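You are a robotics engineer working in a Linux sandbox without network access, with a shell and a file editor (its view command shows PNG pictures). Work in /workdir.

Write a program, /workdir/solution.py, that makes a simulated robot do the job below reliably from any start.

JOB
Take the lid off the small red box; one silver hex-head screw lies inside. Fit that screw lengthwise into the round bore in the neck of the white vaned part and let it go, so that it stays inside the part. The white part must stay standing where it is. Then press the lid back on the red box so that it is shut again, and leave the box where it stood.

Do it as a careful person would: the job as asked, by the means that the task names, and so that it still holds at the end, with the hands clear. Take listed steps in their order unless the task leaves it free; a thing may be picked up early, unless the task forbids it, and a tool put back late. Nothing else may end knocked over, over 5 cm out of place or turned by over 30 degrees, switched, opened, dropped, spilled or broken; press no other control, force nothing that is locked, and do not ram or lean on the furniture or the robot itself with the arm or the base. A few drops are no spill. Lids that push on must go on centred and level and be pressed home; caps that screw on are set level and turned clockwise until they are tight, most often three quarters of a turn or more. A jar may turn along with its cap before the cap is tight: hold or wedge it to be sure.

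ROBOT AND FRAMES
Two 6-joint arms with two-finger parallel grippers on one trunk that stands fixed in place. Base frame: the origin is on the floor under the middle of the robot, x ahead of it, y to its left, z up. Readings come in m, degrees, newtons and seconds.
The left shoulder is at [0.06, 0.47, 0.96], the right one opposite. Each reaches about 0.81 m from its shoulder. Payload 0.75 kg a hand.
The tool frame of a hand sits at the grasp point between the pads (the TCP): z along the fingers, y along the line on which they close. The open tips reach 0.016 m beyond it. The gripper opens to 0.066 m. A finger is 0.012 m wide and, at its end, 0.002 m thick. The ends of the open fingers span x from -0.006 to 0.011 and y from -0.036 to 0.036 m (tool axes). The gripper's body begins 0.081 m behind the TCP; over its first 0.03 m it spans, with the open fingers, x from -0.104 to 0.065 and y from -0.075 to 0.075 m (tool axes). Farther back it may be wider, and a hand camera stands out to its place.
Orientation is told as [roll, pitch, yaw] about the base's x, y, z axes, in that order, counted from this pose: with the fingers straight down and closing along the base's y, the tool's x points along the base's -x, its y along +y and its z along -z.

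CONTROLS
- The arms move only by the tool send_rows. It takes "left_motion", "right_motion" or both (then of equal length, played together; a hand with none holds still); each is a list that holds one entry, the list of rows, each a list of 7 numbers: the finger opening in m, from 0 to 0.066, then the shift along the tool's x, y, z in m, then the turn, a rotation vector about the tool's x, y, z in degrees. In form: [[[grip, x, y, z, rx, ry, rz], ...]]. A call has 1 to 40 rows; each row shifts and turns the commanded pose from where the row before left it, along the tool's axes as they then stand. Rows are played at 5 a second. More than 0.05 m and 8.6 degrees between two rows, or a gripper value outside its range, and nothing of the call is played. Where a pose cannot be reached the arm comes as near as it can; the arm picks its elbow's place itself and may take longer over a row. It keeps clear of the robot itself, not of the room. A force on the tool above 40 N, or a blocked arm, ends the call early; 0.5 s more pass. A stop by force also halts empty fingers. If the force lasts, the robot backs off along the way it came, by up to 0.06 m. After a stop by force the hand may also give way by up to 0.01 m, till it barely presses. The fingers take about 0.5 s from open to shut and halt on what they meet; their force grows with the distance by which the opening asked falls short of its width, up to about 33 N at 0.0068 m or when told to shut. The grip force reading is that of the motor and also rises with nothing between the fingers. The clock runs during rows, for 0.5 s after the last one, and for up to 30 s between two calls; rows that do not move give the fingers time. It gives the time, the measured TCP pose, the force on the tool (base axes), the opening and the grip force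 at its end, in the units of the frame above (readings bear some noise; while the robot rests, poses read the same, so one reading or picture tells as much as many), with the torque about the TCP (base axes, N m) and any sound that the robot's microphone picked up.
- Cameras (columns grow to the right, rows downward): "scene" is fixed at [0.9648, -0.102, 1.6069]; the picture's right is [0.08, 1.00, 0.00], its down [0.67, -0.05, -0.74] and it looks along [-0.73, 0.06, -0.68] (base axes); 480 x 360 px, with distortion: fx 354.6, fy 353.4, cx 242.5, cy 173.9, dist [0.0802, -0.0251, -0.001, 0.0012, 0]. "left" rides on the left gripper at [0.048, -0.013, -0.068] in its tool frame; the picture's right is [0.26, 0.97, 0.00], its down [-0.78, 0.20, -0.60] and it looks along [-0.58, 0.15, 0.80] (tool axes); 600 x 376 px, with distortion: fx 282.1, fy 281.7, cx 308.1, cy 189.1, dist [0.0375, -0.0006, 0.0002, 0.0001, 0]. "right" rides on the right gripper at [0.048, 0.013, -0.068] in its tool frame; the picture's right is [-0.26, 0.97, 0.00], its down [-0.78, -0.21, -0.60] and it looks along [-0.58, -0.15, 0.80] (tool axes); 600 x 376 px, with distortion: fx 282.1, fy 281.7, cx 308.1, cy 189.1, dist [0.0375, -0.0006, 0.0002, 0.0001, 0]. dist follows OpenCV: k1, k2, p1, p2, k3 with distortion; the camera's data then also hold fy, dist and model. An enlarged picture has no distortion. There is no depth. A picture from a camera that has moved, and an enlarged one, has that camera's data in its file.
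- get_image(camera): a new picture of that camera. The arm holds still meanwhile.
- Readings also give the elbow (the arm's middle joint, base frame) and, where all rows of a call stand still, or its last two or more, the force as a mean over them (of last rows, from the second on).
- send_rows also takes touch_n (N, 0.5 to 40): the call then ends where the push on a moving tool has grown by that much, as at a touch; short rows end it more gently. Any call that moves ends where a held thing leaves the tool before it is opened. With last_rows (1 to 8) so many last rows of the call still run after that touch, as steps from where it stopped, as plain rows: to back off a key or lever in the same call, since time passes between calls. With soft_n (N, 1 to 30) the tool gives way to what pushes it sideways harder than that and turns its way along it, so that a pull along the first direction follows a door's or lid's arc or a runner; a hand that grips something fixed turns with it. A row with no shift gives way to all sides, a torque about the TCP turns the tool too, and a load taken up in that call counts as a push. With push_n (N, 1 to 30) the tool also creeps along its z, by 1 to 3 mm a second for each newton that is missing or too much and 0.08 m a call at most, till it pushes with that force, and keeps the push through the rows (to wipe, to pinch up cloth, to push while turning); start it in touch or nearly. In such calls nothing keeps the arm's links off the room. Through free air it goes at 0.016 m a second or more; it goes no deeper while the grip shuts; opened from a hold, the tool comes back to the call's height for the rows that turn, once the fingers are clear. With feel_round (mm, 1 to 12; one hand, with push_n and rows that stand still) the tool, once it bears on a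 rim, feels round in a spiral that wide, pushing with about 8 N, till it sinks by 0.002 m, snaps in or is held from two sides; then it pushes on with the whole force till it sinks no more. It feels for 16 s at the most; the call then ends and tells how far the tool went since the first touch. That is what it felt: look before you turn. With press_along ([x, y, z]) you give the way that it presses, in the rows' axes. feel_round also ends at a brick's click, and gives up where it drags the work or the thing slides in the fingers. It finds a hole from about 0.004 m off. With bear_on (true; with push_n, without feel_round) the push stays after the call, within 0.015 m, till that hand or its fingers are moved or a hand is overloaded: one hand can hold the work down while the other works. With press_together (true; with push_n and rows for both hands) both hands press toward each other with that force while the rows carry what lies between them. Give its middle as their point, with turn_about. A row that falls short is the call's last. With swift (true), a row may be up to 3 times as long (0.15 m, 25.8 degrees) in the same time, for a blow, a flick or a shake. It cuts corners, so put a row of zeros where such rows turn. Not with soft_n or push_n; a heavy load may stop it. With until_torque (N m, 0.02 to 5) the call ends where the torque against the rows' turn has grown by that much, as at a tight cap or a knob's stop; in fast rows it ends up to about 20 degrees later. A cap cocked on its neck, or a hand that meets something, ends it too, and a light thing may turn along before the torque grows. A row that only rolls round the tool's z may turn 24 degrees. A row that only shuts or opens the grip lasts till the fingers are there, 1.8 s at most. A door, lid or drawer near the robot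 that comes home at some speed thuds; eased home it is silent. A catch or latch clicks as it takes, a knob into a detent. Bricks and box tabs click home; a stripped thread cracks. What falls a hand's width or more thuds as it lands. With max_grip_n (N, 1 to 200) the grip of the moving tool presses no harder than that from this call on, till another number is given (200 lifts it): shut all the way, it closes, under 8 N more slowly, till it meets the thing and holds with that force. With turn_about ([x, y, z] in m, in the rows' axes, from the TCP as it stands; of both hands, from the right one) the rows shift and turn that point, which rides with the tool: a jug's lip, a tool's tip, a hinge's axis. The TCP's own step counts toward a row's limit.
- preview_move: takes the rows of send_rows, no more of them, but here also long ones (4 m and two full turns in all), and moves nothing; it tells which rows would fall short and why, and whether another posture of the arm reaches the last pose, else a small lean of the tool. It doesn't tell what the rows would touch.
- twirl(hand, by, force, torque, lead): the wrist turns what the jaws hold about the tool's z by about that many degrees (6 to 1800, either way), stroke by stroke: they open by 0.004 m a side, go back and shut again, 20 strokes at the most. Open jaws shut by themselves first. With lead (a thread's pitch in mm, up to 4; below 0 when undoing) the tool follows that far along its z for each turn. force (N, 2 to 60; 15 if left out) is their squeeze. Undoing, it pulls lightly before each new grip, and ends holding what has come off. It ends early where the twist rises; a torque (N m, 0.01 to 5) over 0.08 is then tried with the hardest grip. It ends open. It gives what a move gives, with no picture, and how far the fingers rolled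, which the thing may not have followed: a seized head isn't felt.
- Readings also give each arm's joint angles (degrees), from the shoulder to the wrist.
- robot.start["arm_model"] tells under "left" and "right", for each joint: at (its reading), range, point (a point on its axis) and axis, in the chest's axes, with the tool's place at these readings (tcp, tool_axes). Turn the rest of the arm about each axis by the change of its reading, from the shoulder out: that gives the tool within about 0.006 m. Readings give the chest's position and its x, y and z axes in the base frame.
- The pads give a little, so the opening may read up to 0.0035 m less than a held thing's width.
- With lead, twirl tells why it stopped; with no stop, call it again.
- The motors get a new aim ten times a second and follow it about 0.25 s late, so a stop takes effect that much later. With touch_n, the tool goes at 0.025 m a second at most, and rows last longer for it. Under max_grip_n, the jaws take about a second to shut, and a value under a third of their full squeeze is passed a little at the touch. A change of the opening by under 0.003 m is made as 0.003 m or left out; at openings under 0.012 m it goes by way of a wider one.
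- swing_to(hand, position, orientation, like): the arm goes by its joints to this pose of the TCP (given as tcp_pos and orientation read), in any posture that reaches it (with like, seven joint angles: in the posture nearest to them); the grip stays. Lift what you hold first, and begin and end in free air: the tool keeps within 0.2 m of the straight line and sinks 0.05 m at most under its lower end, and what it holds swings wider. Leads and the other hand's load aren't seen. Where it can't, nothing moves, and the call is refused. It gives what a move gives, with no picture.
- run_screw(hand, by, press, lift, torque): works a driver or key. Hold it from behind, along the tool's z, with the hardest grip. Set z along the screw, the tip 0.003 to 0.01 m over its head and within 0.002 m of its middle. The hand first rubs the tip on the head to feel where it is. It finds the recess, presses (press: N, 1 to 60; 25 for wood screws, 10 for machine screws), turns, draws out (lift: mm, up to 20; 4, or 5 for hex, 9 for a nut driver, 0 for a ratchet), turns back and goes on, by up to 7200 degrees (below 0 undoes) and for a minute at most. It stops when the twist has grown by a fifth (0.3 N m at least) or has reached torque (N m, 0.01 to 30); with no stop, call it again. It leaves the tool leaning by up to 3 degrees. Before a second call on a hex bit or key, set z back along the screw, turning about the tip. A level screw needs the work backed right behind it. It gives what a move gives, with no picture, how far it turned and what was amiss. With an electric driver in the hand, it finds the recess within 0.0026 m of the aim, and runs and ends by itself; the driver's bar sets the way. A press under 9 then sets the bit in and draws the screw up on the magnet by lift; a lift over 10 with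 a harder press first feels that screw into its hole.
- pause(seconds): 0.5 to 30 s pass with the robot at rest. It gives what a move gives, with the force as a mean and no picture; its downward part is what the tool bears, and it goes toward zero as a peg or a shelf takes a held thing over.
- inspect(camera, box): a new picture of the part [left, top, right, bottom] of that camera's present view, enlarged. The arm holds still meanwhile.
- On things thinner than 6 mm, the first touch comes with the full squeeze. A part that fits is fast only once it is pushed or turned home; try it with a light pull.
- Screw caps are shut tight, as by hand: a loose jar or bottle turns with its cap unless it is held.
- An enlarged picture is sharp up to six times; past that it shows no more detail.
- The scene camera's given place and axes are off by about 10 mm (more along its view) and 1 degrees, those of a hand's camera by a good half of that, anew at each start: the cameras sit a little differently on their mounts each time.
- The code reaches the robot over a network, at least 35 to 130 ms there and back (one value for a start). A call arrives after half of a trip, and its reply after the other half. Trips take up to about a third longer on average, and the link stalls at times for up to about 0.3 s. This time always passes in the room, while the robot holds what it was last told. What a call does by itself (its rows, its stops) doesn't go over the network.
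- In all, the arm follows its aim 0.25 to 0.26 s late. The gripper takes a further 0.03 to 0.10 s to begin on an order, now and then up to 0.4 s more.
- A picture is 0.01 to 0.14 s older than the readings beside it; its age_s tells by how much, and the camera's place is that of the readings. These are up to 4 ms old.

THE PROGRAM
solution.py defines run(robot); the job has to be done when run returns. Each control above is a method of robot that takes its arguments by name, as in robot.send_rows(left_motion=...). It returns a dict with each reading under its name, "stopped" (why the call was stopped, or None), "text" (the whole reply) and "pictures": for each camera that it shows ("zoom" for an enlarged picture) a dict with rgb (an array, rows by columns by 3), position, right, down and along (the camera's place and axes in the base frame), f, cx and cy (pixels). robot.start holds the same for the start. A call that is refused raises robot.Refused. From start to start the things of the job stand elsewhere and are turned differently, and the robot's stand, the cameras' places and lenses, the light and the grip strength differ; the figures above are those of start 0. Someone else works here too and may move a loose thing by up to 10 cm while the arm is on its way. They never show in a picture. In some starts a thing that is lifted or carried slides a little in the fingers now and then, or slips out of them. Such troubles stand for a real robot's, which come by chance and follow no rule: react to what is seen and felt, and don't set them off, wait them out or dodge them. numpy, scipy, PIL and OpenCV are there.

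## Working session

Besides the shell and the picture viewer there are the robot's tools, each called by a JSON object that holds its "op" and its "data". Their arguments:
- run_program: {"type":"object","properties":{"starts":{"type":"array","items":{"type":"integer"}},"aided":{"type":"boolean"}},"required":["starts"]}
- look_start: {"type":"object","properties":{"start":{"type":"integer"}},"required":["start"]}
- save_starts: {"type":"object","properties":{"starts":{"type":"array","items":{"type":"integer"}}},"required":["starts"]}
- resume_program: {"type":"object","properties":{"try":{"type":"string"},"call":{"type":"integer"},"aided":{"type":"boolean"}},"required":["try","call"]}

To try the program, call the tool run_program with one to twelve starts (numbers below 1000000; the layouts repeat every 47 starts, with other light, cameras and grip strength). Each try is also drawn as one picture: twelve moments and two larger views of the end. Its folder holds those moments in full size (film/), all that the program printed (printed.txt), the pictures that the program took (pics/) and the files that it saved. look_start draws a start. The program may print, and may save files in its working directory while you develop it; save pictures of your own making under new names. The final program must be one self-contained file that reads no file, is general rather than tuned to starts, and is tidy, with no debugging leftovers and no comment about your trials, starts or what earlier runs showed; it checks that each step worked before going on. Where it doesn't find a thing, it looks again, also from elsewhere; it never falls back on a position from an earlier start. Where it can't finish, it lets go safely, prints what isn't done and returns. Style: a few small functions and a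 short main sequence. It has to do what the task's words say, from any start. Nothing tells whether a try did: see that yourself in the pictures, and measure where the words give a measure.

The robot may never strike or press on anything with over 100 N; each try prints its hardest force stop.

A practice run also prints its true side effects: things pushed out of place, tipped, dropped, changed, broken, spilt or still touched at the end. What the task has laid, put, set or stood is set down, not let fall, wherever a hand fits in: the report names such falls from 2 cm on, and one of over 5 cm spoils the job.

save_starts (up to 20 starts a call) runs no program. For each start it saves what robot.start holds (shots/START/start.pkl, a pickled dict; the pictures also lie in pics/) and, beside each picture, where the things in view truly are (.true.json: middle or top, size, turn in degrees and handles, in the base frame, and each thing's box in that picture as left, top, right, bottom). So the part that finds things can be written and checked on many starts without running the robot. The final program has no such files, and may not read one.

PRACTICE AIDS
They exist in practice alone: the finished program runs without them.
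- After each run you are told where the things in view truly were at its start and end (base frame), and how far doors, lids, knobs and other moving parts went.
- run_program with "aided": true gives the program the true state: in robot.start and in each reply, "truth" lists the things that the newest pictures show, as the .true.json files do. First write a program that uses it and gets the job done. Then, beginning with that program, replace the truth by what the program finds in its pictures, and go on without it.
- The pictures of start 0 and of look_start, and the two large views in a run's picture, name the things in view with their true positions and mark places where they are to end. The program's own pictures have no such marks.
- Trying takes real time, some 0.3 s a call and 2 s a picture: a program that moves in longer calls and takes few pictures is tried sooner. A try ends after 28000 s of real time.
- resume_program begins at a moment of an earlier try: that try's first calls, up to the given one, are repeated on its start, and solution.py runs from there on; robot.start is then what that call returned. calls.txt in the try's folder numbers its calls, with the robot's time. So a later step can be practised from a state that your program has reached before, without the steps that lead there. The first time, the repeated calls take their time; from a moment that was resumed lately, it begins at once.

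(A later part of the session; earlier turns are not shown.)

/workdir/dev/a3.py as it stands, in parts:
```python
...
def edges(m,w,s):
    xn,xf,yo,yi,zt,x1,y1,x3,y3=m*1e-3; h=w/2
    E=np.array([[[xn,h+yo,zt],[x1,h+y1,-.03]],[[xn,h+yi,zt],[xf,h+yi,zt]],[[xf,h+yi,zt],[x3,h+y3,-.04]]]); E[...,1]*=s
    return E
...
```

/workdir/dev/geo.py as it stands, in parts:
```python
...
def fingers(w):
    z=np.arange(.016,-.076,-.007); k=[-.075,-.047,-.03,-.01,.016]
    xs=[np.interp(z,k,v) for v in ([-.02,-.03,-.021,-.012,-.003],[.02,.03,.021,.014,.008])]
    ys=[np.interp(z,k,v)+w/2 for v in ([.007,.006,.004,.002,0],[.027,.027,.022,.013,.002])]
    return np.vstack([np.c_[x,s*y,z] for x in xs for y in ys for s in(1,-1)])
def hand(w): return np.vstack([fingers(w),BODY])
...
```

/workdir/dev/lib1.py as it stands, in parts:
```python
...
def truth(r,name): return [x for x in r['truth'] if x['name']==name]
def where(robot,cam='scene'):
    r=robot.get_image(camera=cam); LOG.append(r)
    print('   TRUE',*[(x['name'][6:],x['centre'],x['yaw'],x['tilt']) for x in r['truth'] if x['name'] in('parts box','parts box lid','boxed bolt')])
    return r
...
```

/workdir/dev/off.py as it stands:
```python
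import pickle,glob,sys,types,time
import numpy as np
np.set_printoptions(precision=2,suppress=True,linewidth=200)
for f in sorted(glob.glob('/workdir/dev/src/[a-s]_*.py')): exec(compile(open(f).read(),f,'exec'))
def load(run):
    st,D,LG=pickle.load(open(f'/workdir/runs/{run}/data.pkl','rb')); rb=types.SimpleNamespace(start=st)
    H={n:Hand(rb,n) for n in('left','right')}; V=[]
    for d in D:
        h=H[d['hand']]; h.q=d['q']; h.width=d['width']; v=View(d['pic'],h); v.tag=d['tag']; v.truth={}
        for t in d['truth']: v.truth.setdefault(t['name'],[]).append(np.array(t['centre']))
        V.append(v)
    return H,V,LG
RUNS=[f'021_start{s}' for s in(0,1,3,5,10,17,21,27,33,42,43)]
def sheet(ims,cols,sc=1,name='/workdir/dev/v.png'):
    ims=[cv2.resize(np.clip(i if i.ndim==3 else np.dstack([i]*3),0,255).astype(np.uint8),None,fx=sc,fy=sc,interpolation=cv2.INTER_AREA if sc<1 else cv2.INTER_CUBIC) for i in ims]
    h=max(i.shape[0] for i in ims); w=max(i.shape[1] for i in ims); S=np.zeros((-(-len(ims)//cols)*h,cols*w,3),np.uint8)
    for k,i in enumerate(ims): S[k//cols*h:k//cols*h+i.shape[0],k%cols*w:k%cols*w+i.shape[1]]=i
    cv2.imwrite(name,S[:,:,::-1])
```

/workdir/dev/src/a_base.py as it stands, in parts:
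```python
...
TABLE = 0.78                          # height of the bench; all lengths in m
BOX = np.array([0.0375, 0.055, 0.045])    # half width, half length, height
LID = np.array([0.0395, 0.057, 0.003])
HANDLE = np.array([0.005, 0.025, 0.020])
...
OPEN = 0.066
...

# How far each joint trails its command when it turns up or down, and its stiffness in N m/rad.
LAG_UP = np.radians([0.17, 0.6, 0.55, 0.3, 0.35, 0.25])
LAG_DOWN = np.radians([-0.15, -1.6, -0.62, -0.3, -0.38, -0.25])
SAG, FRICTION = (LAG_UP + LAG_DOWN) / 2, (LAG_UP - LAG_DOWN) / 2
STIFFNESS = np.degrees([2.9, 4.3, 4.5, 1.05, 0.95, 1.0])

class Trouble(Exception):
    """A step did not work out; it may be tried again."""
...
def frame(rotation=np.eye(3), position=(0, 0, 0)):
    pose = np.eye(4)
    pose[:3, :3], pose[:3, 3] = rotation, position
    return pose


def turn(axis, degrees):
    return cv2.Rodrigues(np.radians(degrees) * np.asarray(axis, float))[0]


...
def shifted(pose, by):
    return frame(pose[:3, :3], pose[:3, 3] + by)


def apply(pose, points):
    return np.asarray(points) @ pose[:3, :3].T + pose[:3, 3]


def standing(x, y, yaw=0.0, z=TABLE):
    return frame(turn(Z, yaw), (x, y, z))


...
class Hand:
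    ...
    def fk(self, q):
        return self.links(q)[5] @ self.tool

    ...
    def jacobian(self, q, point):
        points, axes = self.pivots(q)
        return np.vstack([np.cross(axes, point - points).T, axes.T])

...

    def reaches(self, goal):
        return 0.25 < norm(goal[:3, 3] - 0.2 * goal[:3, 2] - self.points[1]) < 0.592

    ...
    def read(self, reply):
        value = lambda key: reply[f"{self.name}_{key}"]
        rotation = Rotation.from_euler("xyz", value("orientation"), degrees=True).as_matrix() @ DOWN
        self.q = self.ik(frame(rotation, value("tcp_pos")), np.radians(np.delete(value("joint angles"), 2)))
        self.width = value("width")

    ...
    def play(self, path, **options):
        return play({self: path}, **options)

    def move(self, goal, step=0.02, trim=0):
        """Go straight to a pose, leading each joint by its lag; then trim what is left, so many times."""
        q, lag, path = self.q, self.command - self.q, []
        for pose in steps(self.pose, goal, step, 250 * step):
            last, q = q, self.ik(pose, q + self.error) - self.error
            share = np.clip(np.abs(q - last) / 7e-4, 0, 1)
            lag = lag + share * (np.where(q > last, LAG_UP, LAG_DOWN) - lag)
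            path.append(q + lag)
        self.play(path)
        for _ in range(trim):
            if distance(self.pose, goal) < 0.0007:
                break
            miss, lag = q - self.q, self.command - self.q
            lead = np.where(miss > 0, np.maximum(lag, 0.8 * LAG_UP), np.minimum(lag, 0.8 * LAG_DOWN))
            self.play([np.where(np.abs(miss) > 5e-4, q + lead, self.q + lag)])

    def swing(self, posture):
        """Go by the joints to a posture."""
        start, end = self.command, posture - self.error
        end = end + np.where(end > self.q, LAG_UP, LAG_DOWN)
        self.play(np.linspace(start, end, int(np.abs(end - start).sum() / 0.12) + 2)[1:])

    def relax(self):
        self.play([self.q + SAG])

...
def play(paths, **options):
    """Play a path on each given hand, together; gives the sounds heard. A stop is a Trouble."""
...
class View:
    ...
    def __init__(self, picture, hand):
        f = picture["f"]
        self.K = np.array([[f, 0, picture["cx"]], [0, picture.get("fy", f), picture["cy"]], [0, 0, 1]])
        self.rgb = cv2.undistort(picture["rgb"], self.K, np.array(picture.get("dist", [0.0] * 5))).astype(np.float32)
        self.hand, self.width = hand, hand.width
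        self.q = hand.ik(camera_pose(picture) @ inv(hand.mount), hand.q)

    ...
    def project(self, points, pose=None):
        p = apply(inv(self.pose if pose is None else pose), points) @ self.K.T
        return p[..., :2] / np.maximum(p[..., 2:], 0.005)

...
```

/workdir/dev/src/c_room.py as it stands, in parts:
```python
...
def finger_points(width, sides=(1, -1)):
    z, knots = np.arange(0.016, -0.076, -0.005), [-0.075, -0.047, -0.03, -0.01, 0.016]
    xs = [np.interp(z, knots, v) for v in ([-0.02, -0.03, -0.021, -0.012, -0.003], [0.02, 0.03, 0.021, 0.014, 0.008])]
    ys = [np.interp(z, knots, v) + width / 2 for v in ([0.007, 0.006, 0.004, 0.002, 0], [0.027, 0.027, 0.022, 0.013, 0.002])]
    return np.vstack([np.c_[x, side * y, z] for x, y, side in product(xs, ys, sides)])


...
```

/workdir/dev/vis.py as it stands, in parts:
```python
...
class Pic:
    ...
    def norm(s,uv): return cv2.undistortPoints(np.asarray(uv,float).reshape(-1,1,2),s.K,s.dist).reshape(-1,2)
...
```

View /workdir/dev/v.png

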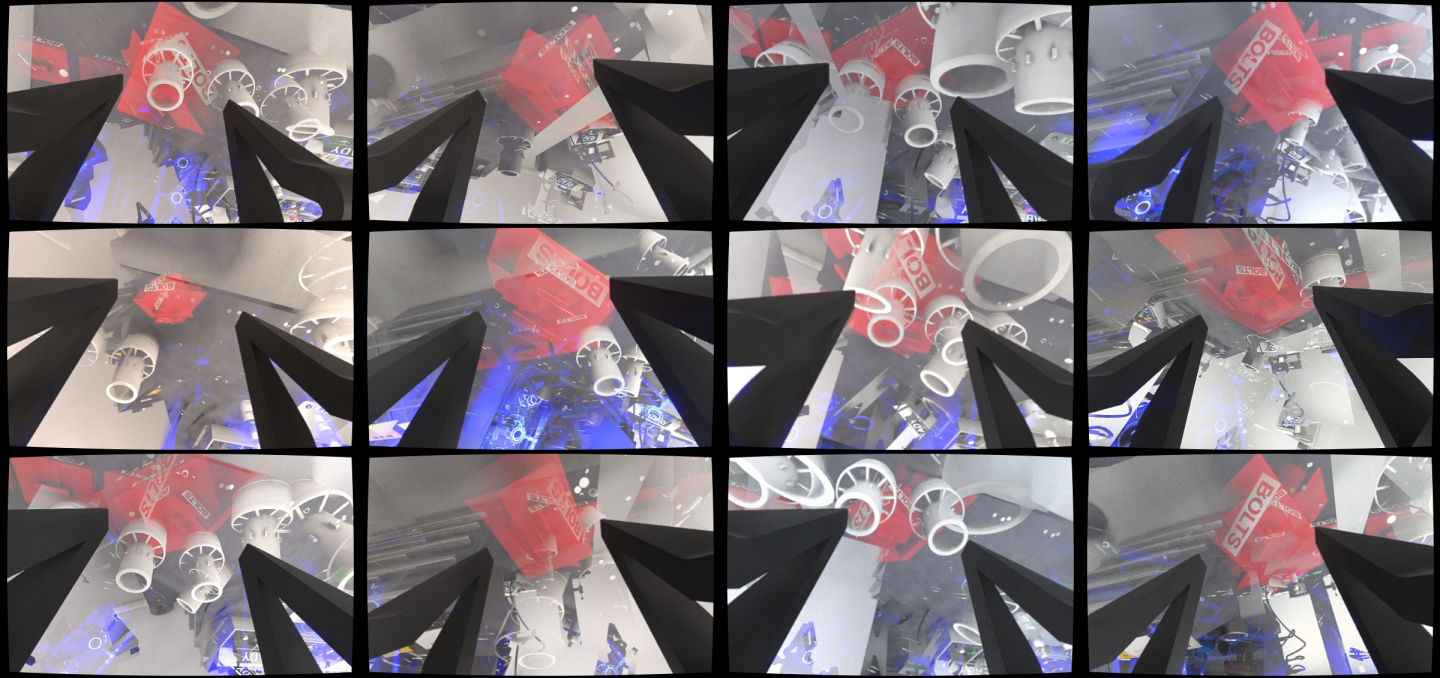

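```bash
cd /workdir; python3 - <<'E'
import re
p='dev/src/a_base.py'; s=open(p).read()
a=s.index('# How far each joint trails'); b=s.index('STIFFNESS')
s=s[:a]+s[b:]
s=s.replace("STIFFNESS = np.degrees([2.9, 4.3, 4.5, 1.05, 0.95, 1.0])","STIFFNESS = np.degrees([2.9, 4.3, 4.5, 1.05, 0.95, 1.0])    # of the joints, in N m/rad")
s=s.replace('''    def reaches(self, goal):''','''    def lags(self, q):
        """How far each joint rests from its command under the hand's weight, and trails it by friction."""
        load = self.jacobian(q, apply(self.fk(q), -0.13 * Z))[2]
        return (np.radians([0, 0.27, -0.38, 0, 0, 0] + [0, 3.6, 0, 6, 2.8, 0] * load),
                np.radians([0.21, 0.17, 0.54, 0.18, 0.3, 0.25] + [0, 2.26, 0, 3.2, 0, 0] * np.abs(load)))

    def reaches(self, goal):''')
s=s.replace('''            share = np.clip(np.abs(q - last) / 7e-4, 0, 1)
            lag = lag + share * (np.where(q > last, LAG_UP, LAG_DOWN) - lag)
''','''            sag, friction = self.lags(q)
            lag = lag + np.clip(np.abs(q - last) / 7e-4, 0, 1) * (sag + friction * np.sign(q - last) - lag)
''')
s=s.replace('''            lead = np.where(miss > 0, np.maximum(lag, 0.8 * LAG_UP), np.minimum(lag, 0.8 * LAG_DOWN))
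''','''            lead = np.where(miss > 0, np.maximum(lag, sag + 0.7 * friction), np.minimum(lag, sag - 0.7 * friction))
''')
s=s.replace('''        end = end + np.where(end > self.q, LAG_UP, LAG_DOWN)
''','''        sag, friction = self.lags(end)
        end = end + sag + friction * np.sign(end - self.q)
''')
s=s.replace("self.play([self.q + SAG])","self.play([self.q + self.lags(self.q)[0]])")
s=s.replace('''        self.rgb = cv2.undistort(picture["rgb"], self.K, np.array(picture.get("dist", [0.0] * 5))).astype(np.float32)
''','''        self.size = np.array(picture["rgb"].shape[1::-1])
        maps = cv2.initUndistortRectifyMap(self.K, np.array(picture.get("dist", [0.0] * 5)), None, self.K,
                                           self.size.tolist(), cv2.CV_32FC1)
        self.rgb = cv2.remap(picture["rgb"].astype(np.float32), *maps, cv2.INTER_LINEAR, borderMode=cv2.BORDER_REPLICATE)
        self.grey = cv2.GaussianBlur(self.rgb[..., 1], (0, 0), 0.7)
        self.valid = (np.min(maps, 0) > 2) & (maps[0] < self.size[0] - 3) & (maps[1] < self.size[1] - 3)
''')
s+='''    def clear(self):
        """Mask of the pixels that are in the picture and not behind this hand's own fingers."""
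        mask = self.valid.astype(np.uint8)
        for side in (1, -1):
            points = finger_points(self.width, [side])
            points = points[apply(inv(self.hand.camera), points)[:, 2] > 0.015]
            hull = cv2.convexHull(self.project(points, self.hand.camera).astype(np.int32))
            cv2.fillConvexPoly(mask, hull, 0)
        return cv2.erode(mask, np.ones((5, 5))) > 0


def sample(image, pixels, order=1):
    return map_coordinates(image.astype(np.float32), [pixels[..., 1], pixels[..., 0]], order=order)


def normals_of(tangents):
    return tangents[..., ::-1] * [1, -1] / (norm(tangents, axis=-1, keepdims=True) + 1e-9)


def fit_edges(grey, usable, contour, x, spread):
    """Adjust x till a contour lies on dark-to-bright edges; gives x and the share of it that does."""
    first = x
    for reach in (5, 3, 2):
        pixels, normals = contour(x)
        probes = pixels[:, None] + normals[:, None] * np.arange(-reach, reach + 0.1, 0.25)[:, None]
        rise = sample(grey, probes + 0.7 * normals[:, None]) - sample(grey, probes - 0.7 * normals[:, None])
        found = probes[np.arange(len(pixels)), rise.argmax(1)]
        good = (rise.max(1) > 4) & (sample(usable, probes, 0).min(1) > 0)
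        misses = lambda y: ((contour(y)[0] - found) * normals).sum(1)[good]
        x = least_squares(lambda y: np.r_[misses(y), 0.5 * (y - first) / spread], x,
                          loss="cauchy", f_scale=0.5, x_scale=spread, max_nfev=15).x
    return x, (np.abs(misses(x)) < 0.8).sum() / len(pixels)

'''
open(p,'w').write(s)
E
cat > dev/src/b_see.py <<'E'

# ---------------------------------------------------------------- the red box and its lid

def slab(half_x, half_y, radius, heights):
    """The corners of an upright block with rounded vertical edges."""
    angles = np.linspace(0, np.pi / 2, 4)
    corner = np.c_[half_x + radius * (np.cos(angles) - 1), half_y + radius * (np.sin(angles) - 1)]
    return np.array([[sx * x, sy * y, z] for (x, y), sx, sy, z in product(corner, (1, -1), (1, -1), heights)])


OPEN_BOX = [np.vstack([slab(*BOX[:2], 0.006, (0.002, BOX[2])), slab(*BOX[:2] - 0.0012, 0.006, (0,))])]
LOOSE_LID = [slab(*LID[:2], 0.001, (0, LID[2])), slab(*HANDLE[:2], 0.002, (LID[2], HANDLE[2] - 0.0005))]
SHUT_BOX = OPEN_BOX + [part + BOX[2] * Z for part in LOOSE_LID]


def redness(view):
    """How red each pixel is once the colour cast is taken out, and the mask of the red ones."""
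    rgb = cv2.GaussianBlur(view.rgb, (0, 0), 0.7)
    plain = rgb[(rgb.max(2) < 1.7 * rgb.min(2)) & (rgb[..., 1] > 25)]
    if len(plain) > 500:
        rgb = rgb / np.median(plain / plain[:, 1:2], axis=0)
    red = rgb[..., 0] - rgb[..., 1]
    mask = (red > 0.36 * rgb[..., 0]) & (red > 14) & (rgb[..., 0] > 1.15 * rgb[..., 2])
    return red, cv2.morphologyEx(mask.astype(np.uint8), cv2.MORPH_OPEN, np.ones((3, 3), np.uint8))


def red_patches(view):
    """Each sizeable red patch: its middle, area, and those points of its outline that are true edges."""
    (red, mask), clear, patches = redness(view), view.clear(), []
    for contour in cv2.findContours(mask, cv2.RETR_EXTERNAL, cv2.CHAIN_APPROX_NONE)[0]:
        if cv2.contourArea(contour) < 400:
            continue
        hull, pixels = cv2.convexHull(contour), contour[:, 0].astype(float)
        normals = -normals_of(np.roll(pixels, -3, 0) - np.roll(pixels, 3, 0))
        probes = pixels[:, None] + normals[:, None] * np.arange(-3, 3.1, 0.25)[:, None]
        levels = sample(red, probes)
        inside = np.clip((levels - levels[:, -1:]) / (levels[:, :1] - levels[:, -1:] + 1e-6), 0, 1).mean(1)
        edge = pixels + normals * (6.25 * inside - 3.125)[:, None]
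        dent = np.array([cv2.pointPolygonTest(hull, tuple(p), True) for p in pixels])
        good = (sample(clear, probes[:, -1], 0) > 0) & (dent < 0.04 * np.sqrt(cv2.contourArea(hull)))
        if good.sum() > 30:
            patches.append((hull[:, 0].mean(0), cv2.contourArea(hull), edge[good][::1 + good.sum() // 150]))
    return patches


def outline_misses(view, camera, pixels, shape):
    """Signed distances in pixels from the silhouette of a shape, seen from a camera pose in its frame."""
    misses = []
    for part in shape:
        corners = view.project(part, camera)
        hull = corners[cv2.convexHull(corners.astype(np.float32), returnPoints=False)[:, 0]]
        normals = normals_of(np.roll(hull, -1, 0) - hull)
        misses.append((pixels @ normals.T - (hull * normals).sum(1)).max(1))
    return np.min(misses, 0)


def robust_fit(misses, x, spread, scales):
    first = x
    for scale in scales:
        x = least_squares(lambda y: np.r_[misses(y), scale * np.tanh((y - first) / spread / 3) * 3], x,
                          loss="cauchy", f_scale=scale, x_scale=spread, max_nfev=20).x
    return x


# ---------------------------------------------------------------- calibration

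FINGER_EDGES = np.array([[[17.5, 22.35, -30], [7.98, 2.14, 17.19]], [[7.98, -0.07, 17.19], [-1.85, -0.07, 17.19]],
                         [[-1.85, -0.07, 17.19], [-22.52, 5.62, -40]]]) / 1000


def calibrate_camera(hand, views):
    """Find how the camera really sits on the hand, from the silhouette of the open fingers."""
    view, grey = views[0], np.max([v.grey for v in views], 0)
    points, ahead = [], []
    for side, ((a, b), count) in product((1, -1), zip(FINGER_EDGES + Y * OPEN / 2, (20, 6, 20))):
        line = np.linspace(a, b, count + 2)[1:-1] * [1, side, 1]
        points += list(line)
        ahead += list(line - side * 0.01 * (b - a) * [1, side, 1])
    camera = lambda x: shifted(hand.mount, x[:3]) @ frame(cv2.Rodrigues(x[3:])[0])

    def contour(x):
        pixels = view.project(points, camera(x))
        return pixels, normals_of(view.project(ahead, camera(x)) - pixels)

    grid = np.array(list(product(np.arange(-0.018, 0.0181, 0.0015), repeat=3)))
    pixels, normals = view.project(points - grid[:, None], hand.mount), contour(np.zeros(6))[1]
    soft = cv2.GaussianBlur(np.log(grey + 10), (0, 0), 1.5)
    rise = np.clip(sample(soft, pixels + 2 * normals) - sample(soft, pixels - 2 * normals), -0.1, 0.4)
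    x, share = fit_edges(grey, view.valid, contour, np.r_[grid[rise.mean(1).argmax()], 0, 0, 0], np.repeat([0.005, 0.006], 3))
    if share < 0.4:
        raise Trouble(f"the {hand.name} camera does not show its fingers")
    hand.camera = camera(x)
    return x, share
E
cat > dev/b2.py <<'E'
exec(open('/workdir/dev/off.py').read())
def bundle(h,VV,box,free=True):
    obs=[]
    for v in VV:
        P=red_patches(v)
        if P:
            u=v.project(box+[0,0,.03]); p=min(P,key=lambda p:norm(p[0]-u))
            if norm(p[0]-u)<60: obs.append((v,p[2]))
    def f(x):
        B=inv(standing(x[6],x[7],x[8]))
        return np.concatenate([outline_misses(v,B@h.fk(v.q+x[:6])@h.camera,px,SHUT_BOX) for v,px in obs])
    x=robust_fit(f,np.r_[np.zeros(6),box[:2],0],np.r_[[.025]*6,[.03,.03,10] if free else [1e-4,1e-4,.05]],(20,5,2,.7))
    return x,f(x),obs
ims=[]
for run in RUNS:
    H,V,LG=load(run); box=[v.truth['parts box'][0] for v in V if 'parts box' in v.truth][-1]; box[2]=TABLE
    for n,h in H.items():
        VV=[v for v in V if v.hand is h]; t=time.time()
        x,sh=calibrate_camera(h,[v for v in VV if v.tag!='low']); x2,_=calibrate_camera(h,VV[:3]); x,sh=calibrate_camera(h,VV)
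        print(run[9:],n,x[:3]*1e3,np.degrees(x[3:]),round(sh,2),'3 views diff',(x2-x)[:3]*1e3,round(time.time()-t,1),end=' ')
        t=time.time(); e,r,obs=bundle(h,[v for v in VV if v.tag!='low'],box); print('\n     err',np.degrees(e[:6]),'box',(e[6:8]-box[:2])*1e3,e[8].round(2),len(obs),'med',np.median(np.abs(r)).round(2),round(time.time()-t,1),end=' | ')
        h.error=e[:6]
        for v in VV:
            if v.tag!='low': continue
            P=red_patches(v); px=max(P,key=lambda p:p[1])[2]
            f=lambda y:outline_misses(v,inv(standing(y[0],y[1],y[2],y[3])@frame(turn(X,y[4])@turn(Y,y[5])))@v.pose,px,SHUT_BOX)
            y0=np.r_[e[6:9],TABLE,0,0]; y=robust_fit(f,y0,np.array([.03,.03,10,.01,3,3]),(5,2,.7)); print((y-y0)*[1e3,1e3,1,1e3,1,1],np.median(np.abs(f(y))).round(2),end=' ')
        print()
E
python3 dev/b2.py
```

```text
0 left [ 9.1   3.23 -7.12] [-0.04  0.09  0.12] 0.99 3 views diff [-0.07 -0.04  0.14] 0.5 
     err [ 0.17 -0.79  0.3  -1.92  0.23  2.49] box [5.76 5.18] 0.36 7 med 0.31 0.4 | [-1.36  1.    0.13  2.97  0.1  -1.07] 0.09 [ 2.86  6.73  0.41  5.57  0.56 -0.85] 0.12 
0 right [-3.55  4.01 -1.24] [-0.44 -0.01  0.61] 0.99 3 views diff [-0.02  0.13  0.12] 0.5 
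     err [-0.42 -0.45  0.37  3.16  2.65  0.57] box [-10.89  12.53] 1.06 4 med 0.48 0.4 | [-0.69 -0.51  0.49 -0.56  0.81 -0.42] 0.18 [-4.69  0.17  0.7   0.72  0.26 -0.43] 0.16 
1 left [-2.68  6.24  7.26] [-0.    0.22 -0.39] 0.9 3 views diff [-0.04 -0.09  0.04] 0.5 
     err [ 0.25 -0.7   0.81 -2.16 -1.72 -0.58] box [9.6  2.55] 0.57 6 med 0.46 0.4 | [ 2.15 -1.43  0.1   0.2  -0.92 -3.64] 0.36 [-1.78  0.08  0.14  2.3  -0.09 -0.04] 0.21 
1 right [ 4.46 -3.53 -6.03] [0.37 0.37 0.35] 0.93 3 views diff [-0.1   0.37  0.08] 0.4 
     err [ 0.11 -0.08  0.25 -2.36 -0.41  0.  ] box [ 4.62 -2.91] -0.63 7 med 0.58 0.4 | [-0.78 -1.25  0.41 -0.17  0.35  0.29] 0.09 [ 4.67 -3.72  0.03  2.71  0.05 -0.15] 0.2 
3 left [-6.77  5.02  1.85] [0.33 0.17 0.07] 0.95 3 views diff [-0.   -0.08  0.07] 0.5 
     err [-0.54 -1.09  1.09  4.24  0.42 -1.23] box [ -9.73 -13.2 ] -0.94 4 med 0.26 0.3 | 
3 right [-9.21 -2.46  7.06] [ 0.46  0.16 -0.38] 0.88 3 views diff [0.01 0.05 0.1 ] 0.4 
     err [-0.03 -0.45  0.33  0.57 -0.27 -1.69] box [0.88 1.63] 0.43 7 med 0.44 0.5 | [-0.99  0.07  0.11  0.64  0.47 -0.04] 0.05 [ 2.8  -2.    0.    2.66 -0.06 -0.24] 0.17 
5 left [-2.07 -2.29 -2.82] [ 0.41 -0.16 -0.3 ] 0.99 3 views diff [-0.01 -0.26  0.12] 0.5 
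     err [-0.25 -1.    1.06  3.05 -0.32  0.6 ] box [ -6.84 -10.05] -1.11 7 med 0.45 0.5 | [-0.35  1.21 -0.05  1.27 -0.24  0.02] 0.1 [ 3.87  5.78  0.11  1.46 -0.09 -0.66] 0.19 
5 right [-2.43  4.85 -3.79] [-0.15 -0.2  -0.22] 0.99 3 views diff [ 0.08 -0.24  0.04] 0.4 
     err [ 0.46 -0.31  0.43 -4.09 -4.65 -0.68] box [27.93 -5.93] -0.32 6 med 0.42 0.4 | [-0.96  1.26 -0.52  1.34 -0.07 -1.58] 0.23 [-0.56 -0.6  -0.39  0.63  0.12 -1.4 ] 0.14 
10 left [-8.94  4.87 11.11] [0.17 0.72 0.29] 0.84 3 views diff [-0.02 -0.16  0.12] 0.5 
     err [ 0.33  0.04  0.38 -4.76 -1.7   0.05] box [12.79  8.13] 1.02 7 med 0.46 0.5 | [ 3.46  0.41 -0.97 -2.87 -1.27 -2.35] 0.25 [-0.97 -0.5  -0.53 -0.53  0.13  0.6 ] 0.15 
10 right [ 1.13  1.31 -0.59] [-0.02 -0.01 -0.15] 0.99 3 views diff [-0.02  0.03 -0.02] 0.4 
     err [-0.02 -0.74  0.69  1.87 -2.82 -4.45] box [4.49 6.91] 1.02 6 med 0.44 0.4 | [-0.27 -1.58  0.15  1.15  0.43 -0.61] 0.06 [-1.06 -1.23  0.39 -0.27  0.15 -0.5 ] 0.14 
17 left [-5.6  -1.6   1.04] [0.24 0.57 0.1 ] 0.91 3 views diff [-0.01 -0.16  0.08] 0.5 
     err [ 0.12 -0.74  0.88 -1.56 -0.03  2.02] box [4.16 1.73] 0.29 5 med 0.25 0.4 | [-1.76  1.62  0.02  1.22 -0.03 -0.2 ] 0.16 
17 right [1.25 3.47 2.7 ] [ 0.72  0.64 -0.35] 0.95 3 views diff [-0.17  0.27  0.27] 0.4 
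     err [-0.09 -0.62  0.52  0.49  1.1   1.05] box [-3.87  2.61] -0.12 7 med 0.39 0.4 | [-1.15 -2.19  0.33  1.62  0.13  0.04] 0.06 [  4.39 -10.08  -0.26   4.87  -0.74  -0.83] 0.19 
21 left [ -3.65   6.68 -10.22] [ 0.03  0.36 -0.4 ] 0.95 3 views diff [ 0.08 -0.    0.12] 0.5 
     err [-0.12 -0.51  0.31  1.74 -0.11  1.74] box [-2.11 -5.29] -0.45 6 med 0.53 0.4 | [ 2.97 -1.55  0.38 -2.33  0.53 -4.1 ] 0.22 [-0.53 -0.66  0.2   0.69  0.15 -0.35] 0.15 
21 right [ -0.44 -10.49   8.26] [ 0.39 -0.31  0.1 ] 0.83 3 views diff [-0.07  0.22  0.04] 0.5 
     err [ 0.2  -0.67  1.15 -3.38 -1.05 -2.64] box [ 6.46 -5.62] -1.1 7 med 0.43 0.4 | [-0.71 -1.86  0.54  1.43  0.66 -0.06] 0.06 [ 4.32 -8.59 -0.13  3.98 -0.29 -0.55] 0.15 
27 left [-3.42  4.98  3.12] [-0.37  0.08 -0.28] 0.91 3 views diff [ 0.01 -0.03  0.09] 0.4 
     err [-0.41 -0.74  0.83  4.32 -0.28 -1.71] box [ -7.05 -14.16] -1.08 5 med 0.25 0.3 | [-1.52  0.22 -0.29  1.99 -0.48 -1.18] 0.28 
27 right [4.69 0.27 1.76] [ 0.41 -0.26  0.08] 0.97 3 views diff [-0.04  0.15  0.04] 0.4 
     err [-0.02 -0.95  1.44  0.57 -1.51 -0.93] box [2.82 3.68] -0.18 6 med 0.37 0.3 | [-1.57 -0.8   0.33  1.16  0.5  -0.35] 0.12 [-5.84 -0.25  1.12 -2.27  0.33  0.75] 0.17 
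33 left [  8.3    0.76 -12.24] [-0.32 -0.48  0.2 ] 0.99 3 views diff [-0.19 -0.3   0.1 ] 0.4 
     err [-0.03 -1.31  1.8  -0.8   0.64  1.83] box [-2.06  1.43] 0.48 5 med 0.34 0.4 | 
33 right [-6.78 -2.48  8.44] [-0.2  -0.09 -0.02] 0.89 3 views diff [-0.05  0.09  0.03] 0.5 
     err [-0.13 -0.67  0.79  1.18  2.19 -4.76] box [-9.43  3.14] 0.36 7 med 0.33 0.4 | [-0.71 -0.09  0.    0.61  0.34 -0.56] 0.08 [ 2.03 -3.85 -0.63  2.27 -0.61 -0.7 ] 0.25 
42 left [  5.    -3.81 -11.64] [-0.05 -0.76 -0.  ] 0.99 3 views diff [-0.03 -0.18  0.06] 0.4 
     err [-0.04 -1.61  1.73  0.11  0.48 -1.51] box [-0.64 -1.57] 0.18 5 med 0.39 0.4 | 
42 right [-3.64  1.71  9.46] [ 0.16 -0.29 -0.43] 0.86 3 views diff [0.06 0.12 0.1 ] 0.5 
     err [ 0.03 -0.41  0.08 -0.92  0.5  -0.16] box [ 1.7  -0.84] -0.16 7 med 0.4 0.4 | [-1.11 -0.72  0.16  1.82  0.69 -0.58] 0.06 [ 1.89 -1.88 -0.11  3.25  0.15 -0.3 ] 0.29 
43 left [ 2.08 -5.96  4.63] [-0.04  0.12  0.14] 0.95 3 views diff [-0.08 -0.2   0.08] 0.4 
     err [-0.32 -0.3  -0.08  1.42  3.69  0.94] box [-9.59 -6.11] 0.15 5 med 0.43 0.4 | 
43 right [-1.86 -1.39  5.65] [ 0.08 -0.11 -0.27] 0.91 3 views diff [-0.08  0.09  0.01] 0.4 
     err [ 0.03 -0.61  0.66 -0.29 -0.67 -1.47] box [1.9  0.05] -0.26 7 med 0.42 0.4 | [-1.85 -0.49 -0.    1.12 -0.03  0.85] 0.06 
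```

```bash
cd /workdir && ls dev dev/src runs | head -80 && cat dev/src/a_base.py
```

```text
dev:
V.pkl
a1.py
a2.py
a3.py
a4.py
a5.py
a6.py
b1.py
b2.py
e1.py
e10.py
e11.py
e12.py
e13.py
e14.py
e15.py
e2.py
e3.py
e4.py
e5.py
e6.py
e7.py
e8.py
e9.py
geo.py
hands.png
kin.py
lay.py
lib0.py
lib1.py
mont.py
off.py
p1.py
scenes0.png
scenes1.png
scenes2.png
src
v.png
vis.py

dev/src:
a_base.py
b_see.py
c_room.py
t_collect.py

runs:
004_start1
005_start1
006_start1
007_start1
007_start48
008_start1
009_start1
010_start1
011_start1
012_start1
013_start1
014_start1
015_start1
016_start1
017_start1
018_start1
019_start1
020_start1
020_start3
021_start0
021_start1
021_start10
021_start17
021_start21
021_start27
021_start3
021_start33
021_start42
021_start43
021_start46
021_start5
"""Open the red box, drop its screw into the bore of the white part, and shut the box again."""
from itertools import product

import cv2
import numpy as np
from numpy.linalg import inv, norm
from scipy.ndimage import map_coordinates
from scipy.optimize import least_squares
from scipy.spatial import cKDTree
from scipy.spatial.transform import Rotation

TABLE = 0.78                          # height of the bench; all lengths in m
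BOX = np.array([0.0375, 0.055, 0.045])    # half width, half length, height
LID = np.array([0.0395, 0.057, 0.003])
HANDLE = np.array([0.005, 0.025, 0.020])
FLOOR, WALL = 0.004, 0.003            # thickness of the box's floor and walls
SCREW, HEAD = 0.058, 0.017            # the screw's length, and its head across the flats
PART_TOP, NECK, BORE = TABLE + 0.16, 0.025, 0.018
OPEN = 0.066
TIP = np.array([0.003, 0.0, 0.016])   # middle of the fingertips in the tool frame
X, Y, Z = np.eye(3)
DOWN = np.diag([-1.0, 1.0, -1.0])     # the tool's axes with the fingers straight down

STIFFNESS = np.degrees([2.9, 4.3, 4.5, 1.05, 0.95, 1.0])    # of the joints, in N m/rad


class Trouble(Exception):
    """A step did not work out; it may be tried again."""


# ---------------------------------------------------------------- geometry

def frame(rotation=np.eye(3), position=(0, 0, 0)):
    pose = np.eye(4)
    pose[:3, :3], pose[:3, 3] = rotation, position
    return pose


def turn(axis, degrees):
    return cv2.Rodrigues(np.radians(degrees) * np.asarray(axis, float))[0]


def spin(rotation):
    return Rotation.from_matrix(rotation).as_rotvec()


def shifted(pose, by):
    return frame(pose[:3, :3], pose[:3, 3] + by)


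def apply(pose, points):
    return np.asarray(points) @ pose[:3, :3].T + pose[:3, 3]


def standing(x, y, yaw=0.0, z=TABLE):
    return frame(turn(Z, yaw), (x, y, z))


def yaw_of(pose):
    return np.degrees(np.arctan2(pose[1, 0], pose[0, 0]))


def distance(a, b):
    return norm(a[:3, 3] - b[:3, 3])


def pointing(azimuth, lean, roll=0.0):
    """Tool axes with the fingers leaning out of the vertical toward an azimuth."""
    return turn(Z, azimuth) @ turn(Y, -lean) @ DOWN @ turn(Z, roll)


def tip_at(rotation, point):
    return frame(rotation, point - rotation @ TIP)


def between(a, b, share):
    w = spin(a[:3, :3].T @ b[:3, :3])
    return frame(a[:3, :3] @ cv2.Rodrigues(w * share)[0], a[:3, 3] + share * (b[:3, 3] - a[:3, 3]))


def steps(a, b, length, degrees):
    angle = np.degrees(norm(spin(a[:3, :3].T @ b[:3, :3])))
    n = int(max(distance(a, b) / length, angle / degrees)) + 1
    return [between(a, b, (i + 1) / n) for i in range(n)]


# ---------------------------------------------------------------- the arms

class Hand:
    """One arm. q is what its motors read; pose is where the tool truly is, once calibrated."""

    def __init__(self, robot, name):
        self.robot, self.name = robot, name
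        model, joints = robot.start["arm_model"][name], [0, 1, 3, 4, 5, 6]
        chest = frame(np.transpose(robot.start["chest axes"]), robot.start["chest position"])
        self.points = apply(chest, np.array(model["point"])[joints])
        axes = np.array(model["axis"])[joints] @ chest[:3, :3].T
        self.axes = axes / norm(axes, axis=1, keepdims=True)
        self.twists = np.zeros((6, 4, 4))
        self.twists[:, :3, :3] = np.cross(np.eye(3), self.axes[:, None])
        self.twists[:, :3, 3] = np.cross(self.points, self.axes)
        self.rest = np.radians(model["at"])[joints]
        self.limits = np.radians(model["range"])[joints]
        self.tool = chest @ frame(Rotation.from_matrix(np.transpose(model["tool_axes"])).as_matrix(), model["tcp"])
        self.side = np.sign(self.points[1, 1])
        self.error = np.zeros(6)
        self.read(robot.start)
        self.aim, self.grip = self.fk(self.q), OPEN
        self.mount = inv(self.aim) @ camera_pose(robot.start["pictures"][name])
        self.camera = self.mount

    def links(self, q):
        a = (q - self.rest)[:, None, None]
        links = np.eye(4) + np.sin(a) * self.twists + (1 - np.cos(a)) * (self.twists @ self.twists)
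        for i in range(1, 6):
            links[i] = links[i - 1] @ links[i]
        return links

    def fk(self, q):
        return self.links(q)[5] @ self.tool

    def pivots(self, q):
        links = self.links(q)
        rotate = lambda v: np.einsum("nij,nj->ni", links[:, :3, :3], v)
        return rotate(self.points) + links[:, :3, 3], rotate(self.axes)

    def jacobian(self, q, point):
        points, axes = self.pivots(q)
        return np.vstack([np.cross(axes, point - points).T, axes.T])

    def ik(self, goal, q):
        for _ in range(40):
            pose = self.fk(q)
            miss = np.r_[goal[:3, 3] - pose[:3, 3], spin(goal[:3, :3] @ pose[:3, :3].T)]
            if norm(miss) < 1e-5:
                break
            J = self.jacobian(q, pose[:3, 3])
            step = np.linalg.solve(J.T @ J + 1e-5 * np.eye(6), J.T @ miss)
            q = q + step * min(1, 0.4 / np.abs(step).max())
        return q

    def lags(self, q):
        """How far each joint rests from its command under the hand's weight, and trails it by friction."""
        load = self.jacobian(q, apply(self.fk(q), -0.13 * Z))[2]
        return (np.radians([0, 0.27, -0.38, 0, 0, 0] + [0, 3.6, 0, 6, 2.8, 0] * load),
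                np.radians([0.21, 0.17, 0.54, 0.18, 0.3, 0.25] + [0, 2.26, 0, 3.2, 0, 0] * np.abs(load)))

    def reaches(self, goal):
        return 0.25 < norm(goal[:3, 3] - 0.2 * goal[:3, 2] - self.points[1]) < 0.592

    def azimuth(self, point):
        return np.degrees(np.arctan2(point[1] - self.points[1, 1], point[0] - self.points[1, 0]))

    def posture(self, goal):
        """True joint angles for a pose, elbow up and forearm little rolled; None if there are none."""
        if not self.reaches(goal):
            return None
        base = np.radians(self.azimuth(goal[:3, 3] - 0.2 * goal[:3, 2])) * self.axes[0, 2]
        for bend, roll in product((1.0, -0.5), (0, 2, -2)):
            q = self.ik(goal, np.array([base, 0.4, 1.4, 0, bend, roll]))
            if np.cos(q[3]) < 0:
                q[3:] = q[3] + np.pi, -q[4], q[5] + np.pi
            q = (q + np.pi) % (2 * np.pi) - np.pi
            if np.abs(self.fk(q) - goal).max() < 1e-3 and q[2] > 0.3:
                return q if np.all(q > self.limits[:, 0] + 0.1) and np.all(q < self.limits[:, 1] - 0.1) else None
        return None

    def read(self, reply):
        value = lambda key: reply[f"{self.name}_{key}"]
        rotation = Rotation.from_euler("xyz", value("orientation"), degrees=True).as_matrix() @ DOWN
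        self.q = self.ik(frame(rotation, value("tcp_pos")), np.radians(np.delete(value("joint angles"), 2)))
        self.width = value("width")

    @property
    def pose(self):
        return self.fk(self.q + self.error)

    @property
    def command(self):
        return self.ik(self.aim, self.q)

    def rows(self, path):
        """Rows that lead the commanded pose along a path of joint angles."""
        rows = []
        for q in path:
            for pose in steps(self.aim, self.fk(q), 0.045, 8):
                step, self.aim = inv(self.aim) @ pose, pose
                rows.append([self.grip, *step[:3, 3].tolist(), *np.degrees(spin(step[:3, :3])).tolist()])
        return rows

    def play(self, path, **options):
        return play({self: path}, **options)

    def move(self, goal, step=0.02, trim=0):
        """Go straight to a pose, leading each joint by its lag; then trim what is left, so many times."""
        q, lag, path = self.q, self.command - self.q, []
        for pose in steps(self.pose, goal, step, 250 * step):
            last, q = q, self.ik(pose, q + self.error) - self.error
            sag, friction = self.lags(q)
            lag = lag + np.clip(np.abs(q - last) / 7e-4, 0, 1) * (sag + friction * np.sign(q - last) - lag)
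            path.append(q + lag)
        self.play(path)
        for _ in range(trim):
            if distance(self.pose, goal) < 0.0007:
                break
            miss, lag = q - self.q, self.command - self.q
            lead = np.where(miss > 0, np.maximum(lag, sag + 0.7 * friction), np.minimum(lag, sag - 0.7 * friction))
            self.play([np.where(np.abs(miss) > 5e-4, q + lead, self.q + lag)])

    def swing(self, posture):
        """Go by the joints to a posture."""
        start, end = self.command, posture - self.error
        sag, friction = self.lags(end)
        end = end + sag + friction * np.sign(end - self.q)
        self.play(np.linspace(start, end, int(np.abs(end - start).sum() / 0.12) + 2)[1:])

    def relax(self):
        self.play([self.q + self.lags(self.q)[0]])

    def jaws(self, width):
        self.grip = float(width)
        self.play([self.command])

    def look(self):
        return View(self.robot.get_image(camera=self.name)["pictures"][self.name], self)


def play(paths, **options):
    """Play a path on each given hand, together; gives the sounds heard. A stop is a Trouble."""
    rows = {hand: hand.rows(path) for hand, path in paths.items()}
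    count, heard = max(map(len, rows.values())), ""
    for hand in rows:
        rows[hand] += [[hand.grip] + [0.0] * 6] * (count - len(rows[hand]))
    for first in range(0, count, 40):
        reply = hand.robot.send_rows(**{f"{h.name}_motion": [r[first:first + 40]] for h, r in rows.items()}, **options)
        heard += " ".join(line for line in reply["text"].splitlines() if "heard" in line)
        for hand in rows:
            hand.read(reply)
            hand.aim = hand.fk(hand.q) if reply["stopped"] else hand.aim
        if reply["stopped"]:
            raise Trouble(reply["stopped"])
    return heard


# ---------------------------------------------------------------- pictures

def camera_pose(picture):
    axes = np.transpose([picture["right"], picture["down"], picture["along"]])
    return frame(Rotation.from_matrix(axes).as_matrix(), picture["position"])


class View:
    """A hand camera's picture, freed of distortion, with the joint angles at which it was taken."""

    def __init__(self, picture, hand):
        f = picture["f"]
        self.K = np.array([[f, 0, picture["cx"]], [0, picture.get("fy", f), picture["cy"]], [0, 0, 1]])
        self.size = np.array(picture["rgb"].shape[1::-1])
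        maps = cv2.initUndistortRectifyMap(self.K, np.array(picture.get("dist", [0.0] * 5)), None, self.K,
                                           self.size.tolist(), cv2.CV_32FC1)
        self.rgb = cv2.remap(picture["rgb"].astype(np.float32), *maps, cv2.INTER_LINEAR, borderMode=cv2.BORDER_REPLICATE)
        self.grey = cv2.GaussianBlur(self.rgb[..., 1], (0, 0), 0.7)
        self.valid = (np.min(maps, 0) > 2) & (maps[0] < self.size[0] - 3) & (maps[1] < self.size[1] - 3)
        self.hand, self.width = hand, hand.width
        self.q = hand.ik(camera_pose(picture) @ inv(hand.mount), hand.q)

    @property
    def pose(self):
        return self.hand.fk(self.q + self.hand.error) @ self.hand.camera

    def project(self, points, pose=None):
        p = apply(inv(self.pose if pose is None else pose), points) @ self.K.T
        return p[..., :2] / np.maximum(p[..., 2:], 0.005)

    def onto(self, pixels, z):
        """Where the rays of these pixels meet the level plane at height z."""
        pose = self.pose
        rays = np.c_[pixels, np.ones(len(pixels))] @ (pose[:3, :3] @ inv(self.K)).T
        return pose[:3, 3] + rays * (z - pose[2, 3]) / np.minimum(rays[:, 2:], -1e-3)

    def clear(self):
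        """Mask of the pixels that are in the picture and not behind this hand's own fingers."""
        mask = self.valid.astype(np.uint8)
        for side in (1, -1):
            points = finger_points(self.width, [side])
            points = points[apply(inv(self.hand.camera), points)[:, 2] > 0.015]
            hull = cv2.convexHull(self.project(points, self.hand.camera).astype(np.int32))
            cv2.fillConvexPoly(mask, hull, 0)
        return cv2.erode(mask, np.ones((5, 5))) > 0


def sample(image, pixels, order=1):
    return map_coordinates(image.astype(np.float32), [pixels[..., 1], pixels[..., 0]], order=order)


def normals_of(tangents):
    return tangents[..., ::-1] * [1, -1] / (norm(tangents, axis=-1, keepdims=True) + 1e-9)


def fit_edges(grey, usable, contour, x, spread):
    """Adjust x till a contour lies on dark-to-bright edges; gives x and the share of it that does."""
    first = x
    for reach in (5, 3, 2):
        pixels, normals = contour(x)
        probes = pixels[:, None] + normals[:, None] * np.arange(-reach, reach + 0.1, 0.25)[:, None]
        rise = sample(grey, probes + 0.7 * normals[:, None]) - sample(grey, probes - 0.7 * normals[:, None])
        found = probes[np.arange(len(pixels)), rise.argmax(1)]
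        good = (rise.max(1) > 4) & (sample(usable, probes, 0).min(1) > 0)
        misses = lambda y: ((contour(y)[0] - found) * normals).sum(1)[good]
        x = least_squares(lambda y: np.r_[misses(y), 0.5 * (y - first) / spread], x,
                          loss="cauchy", f_scale=0.5, x_scale=spread, max_nfev=15).x
    return x, (np.abs(misses(x)) < 0.8).sum() / len(pixels)
```

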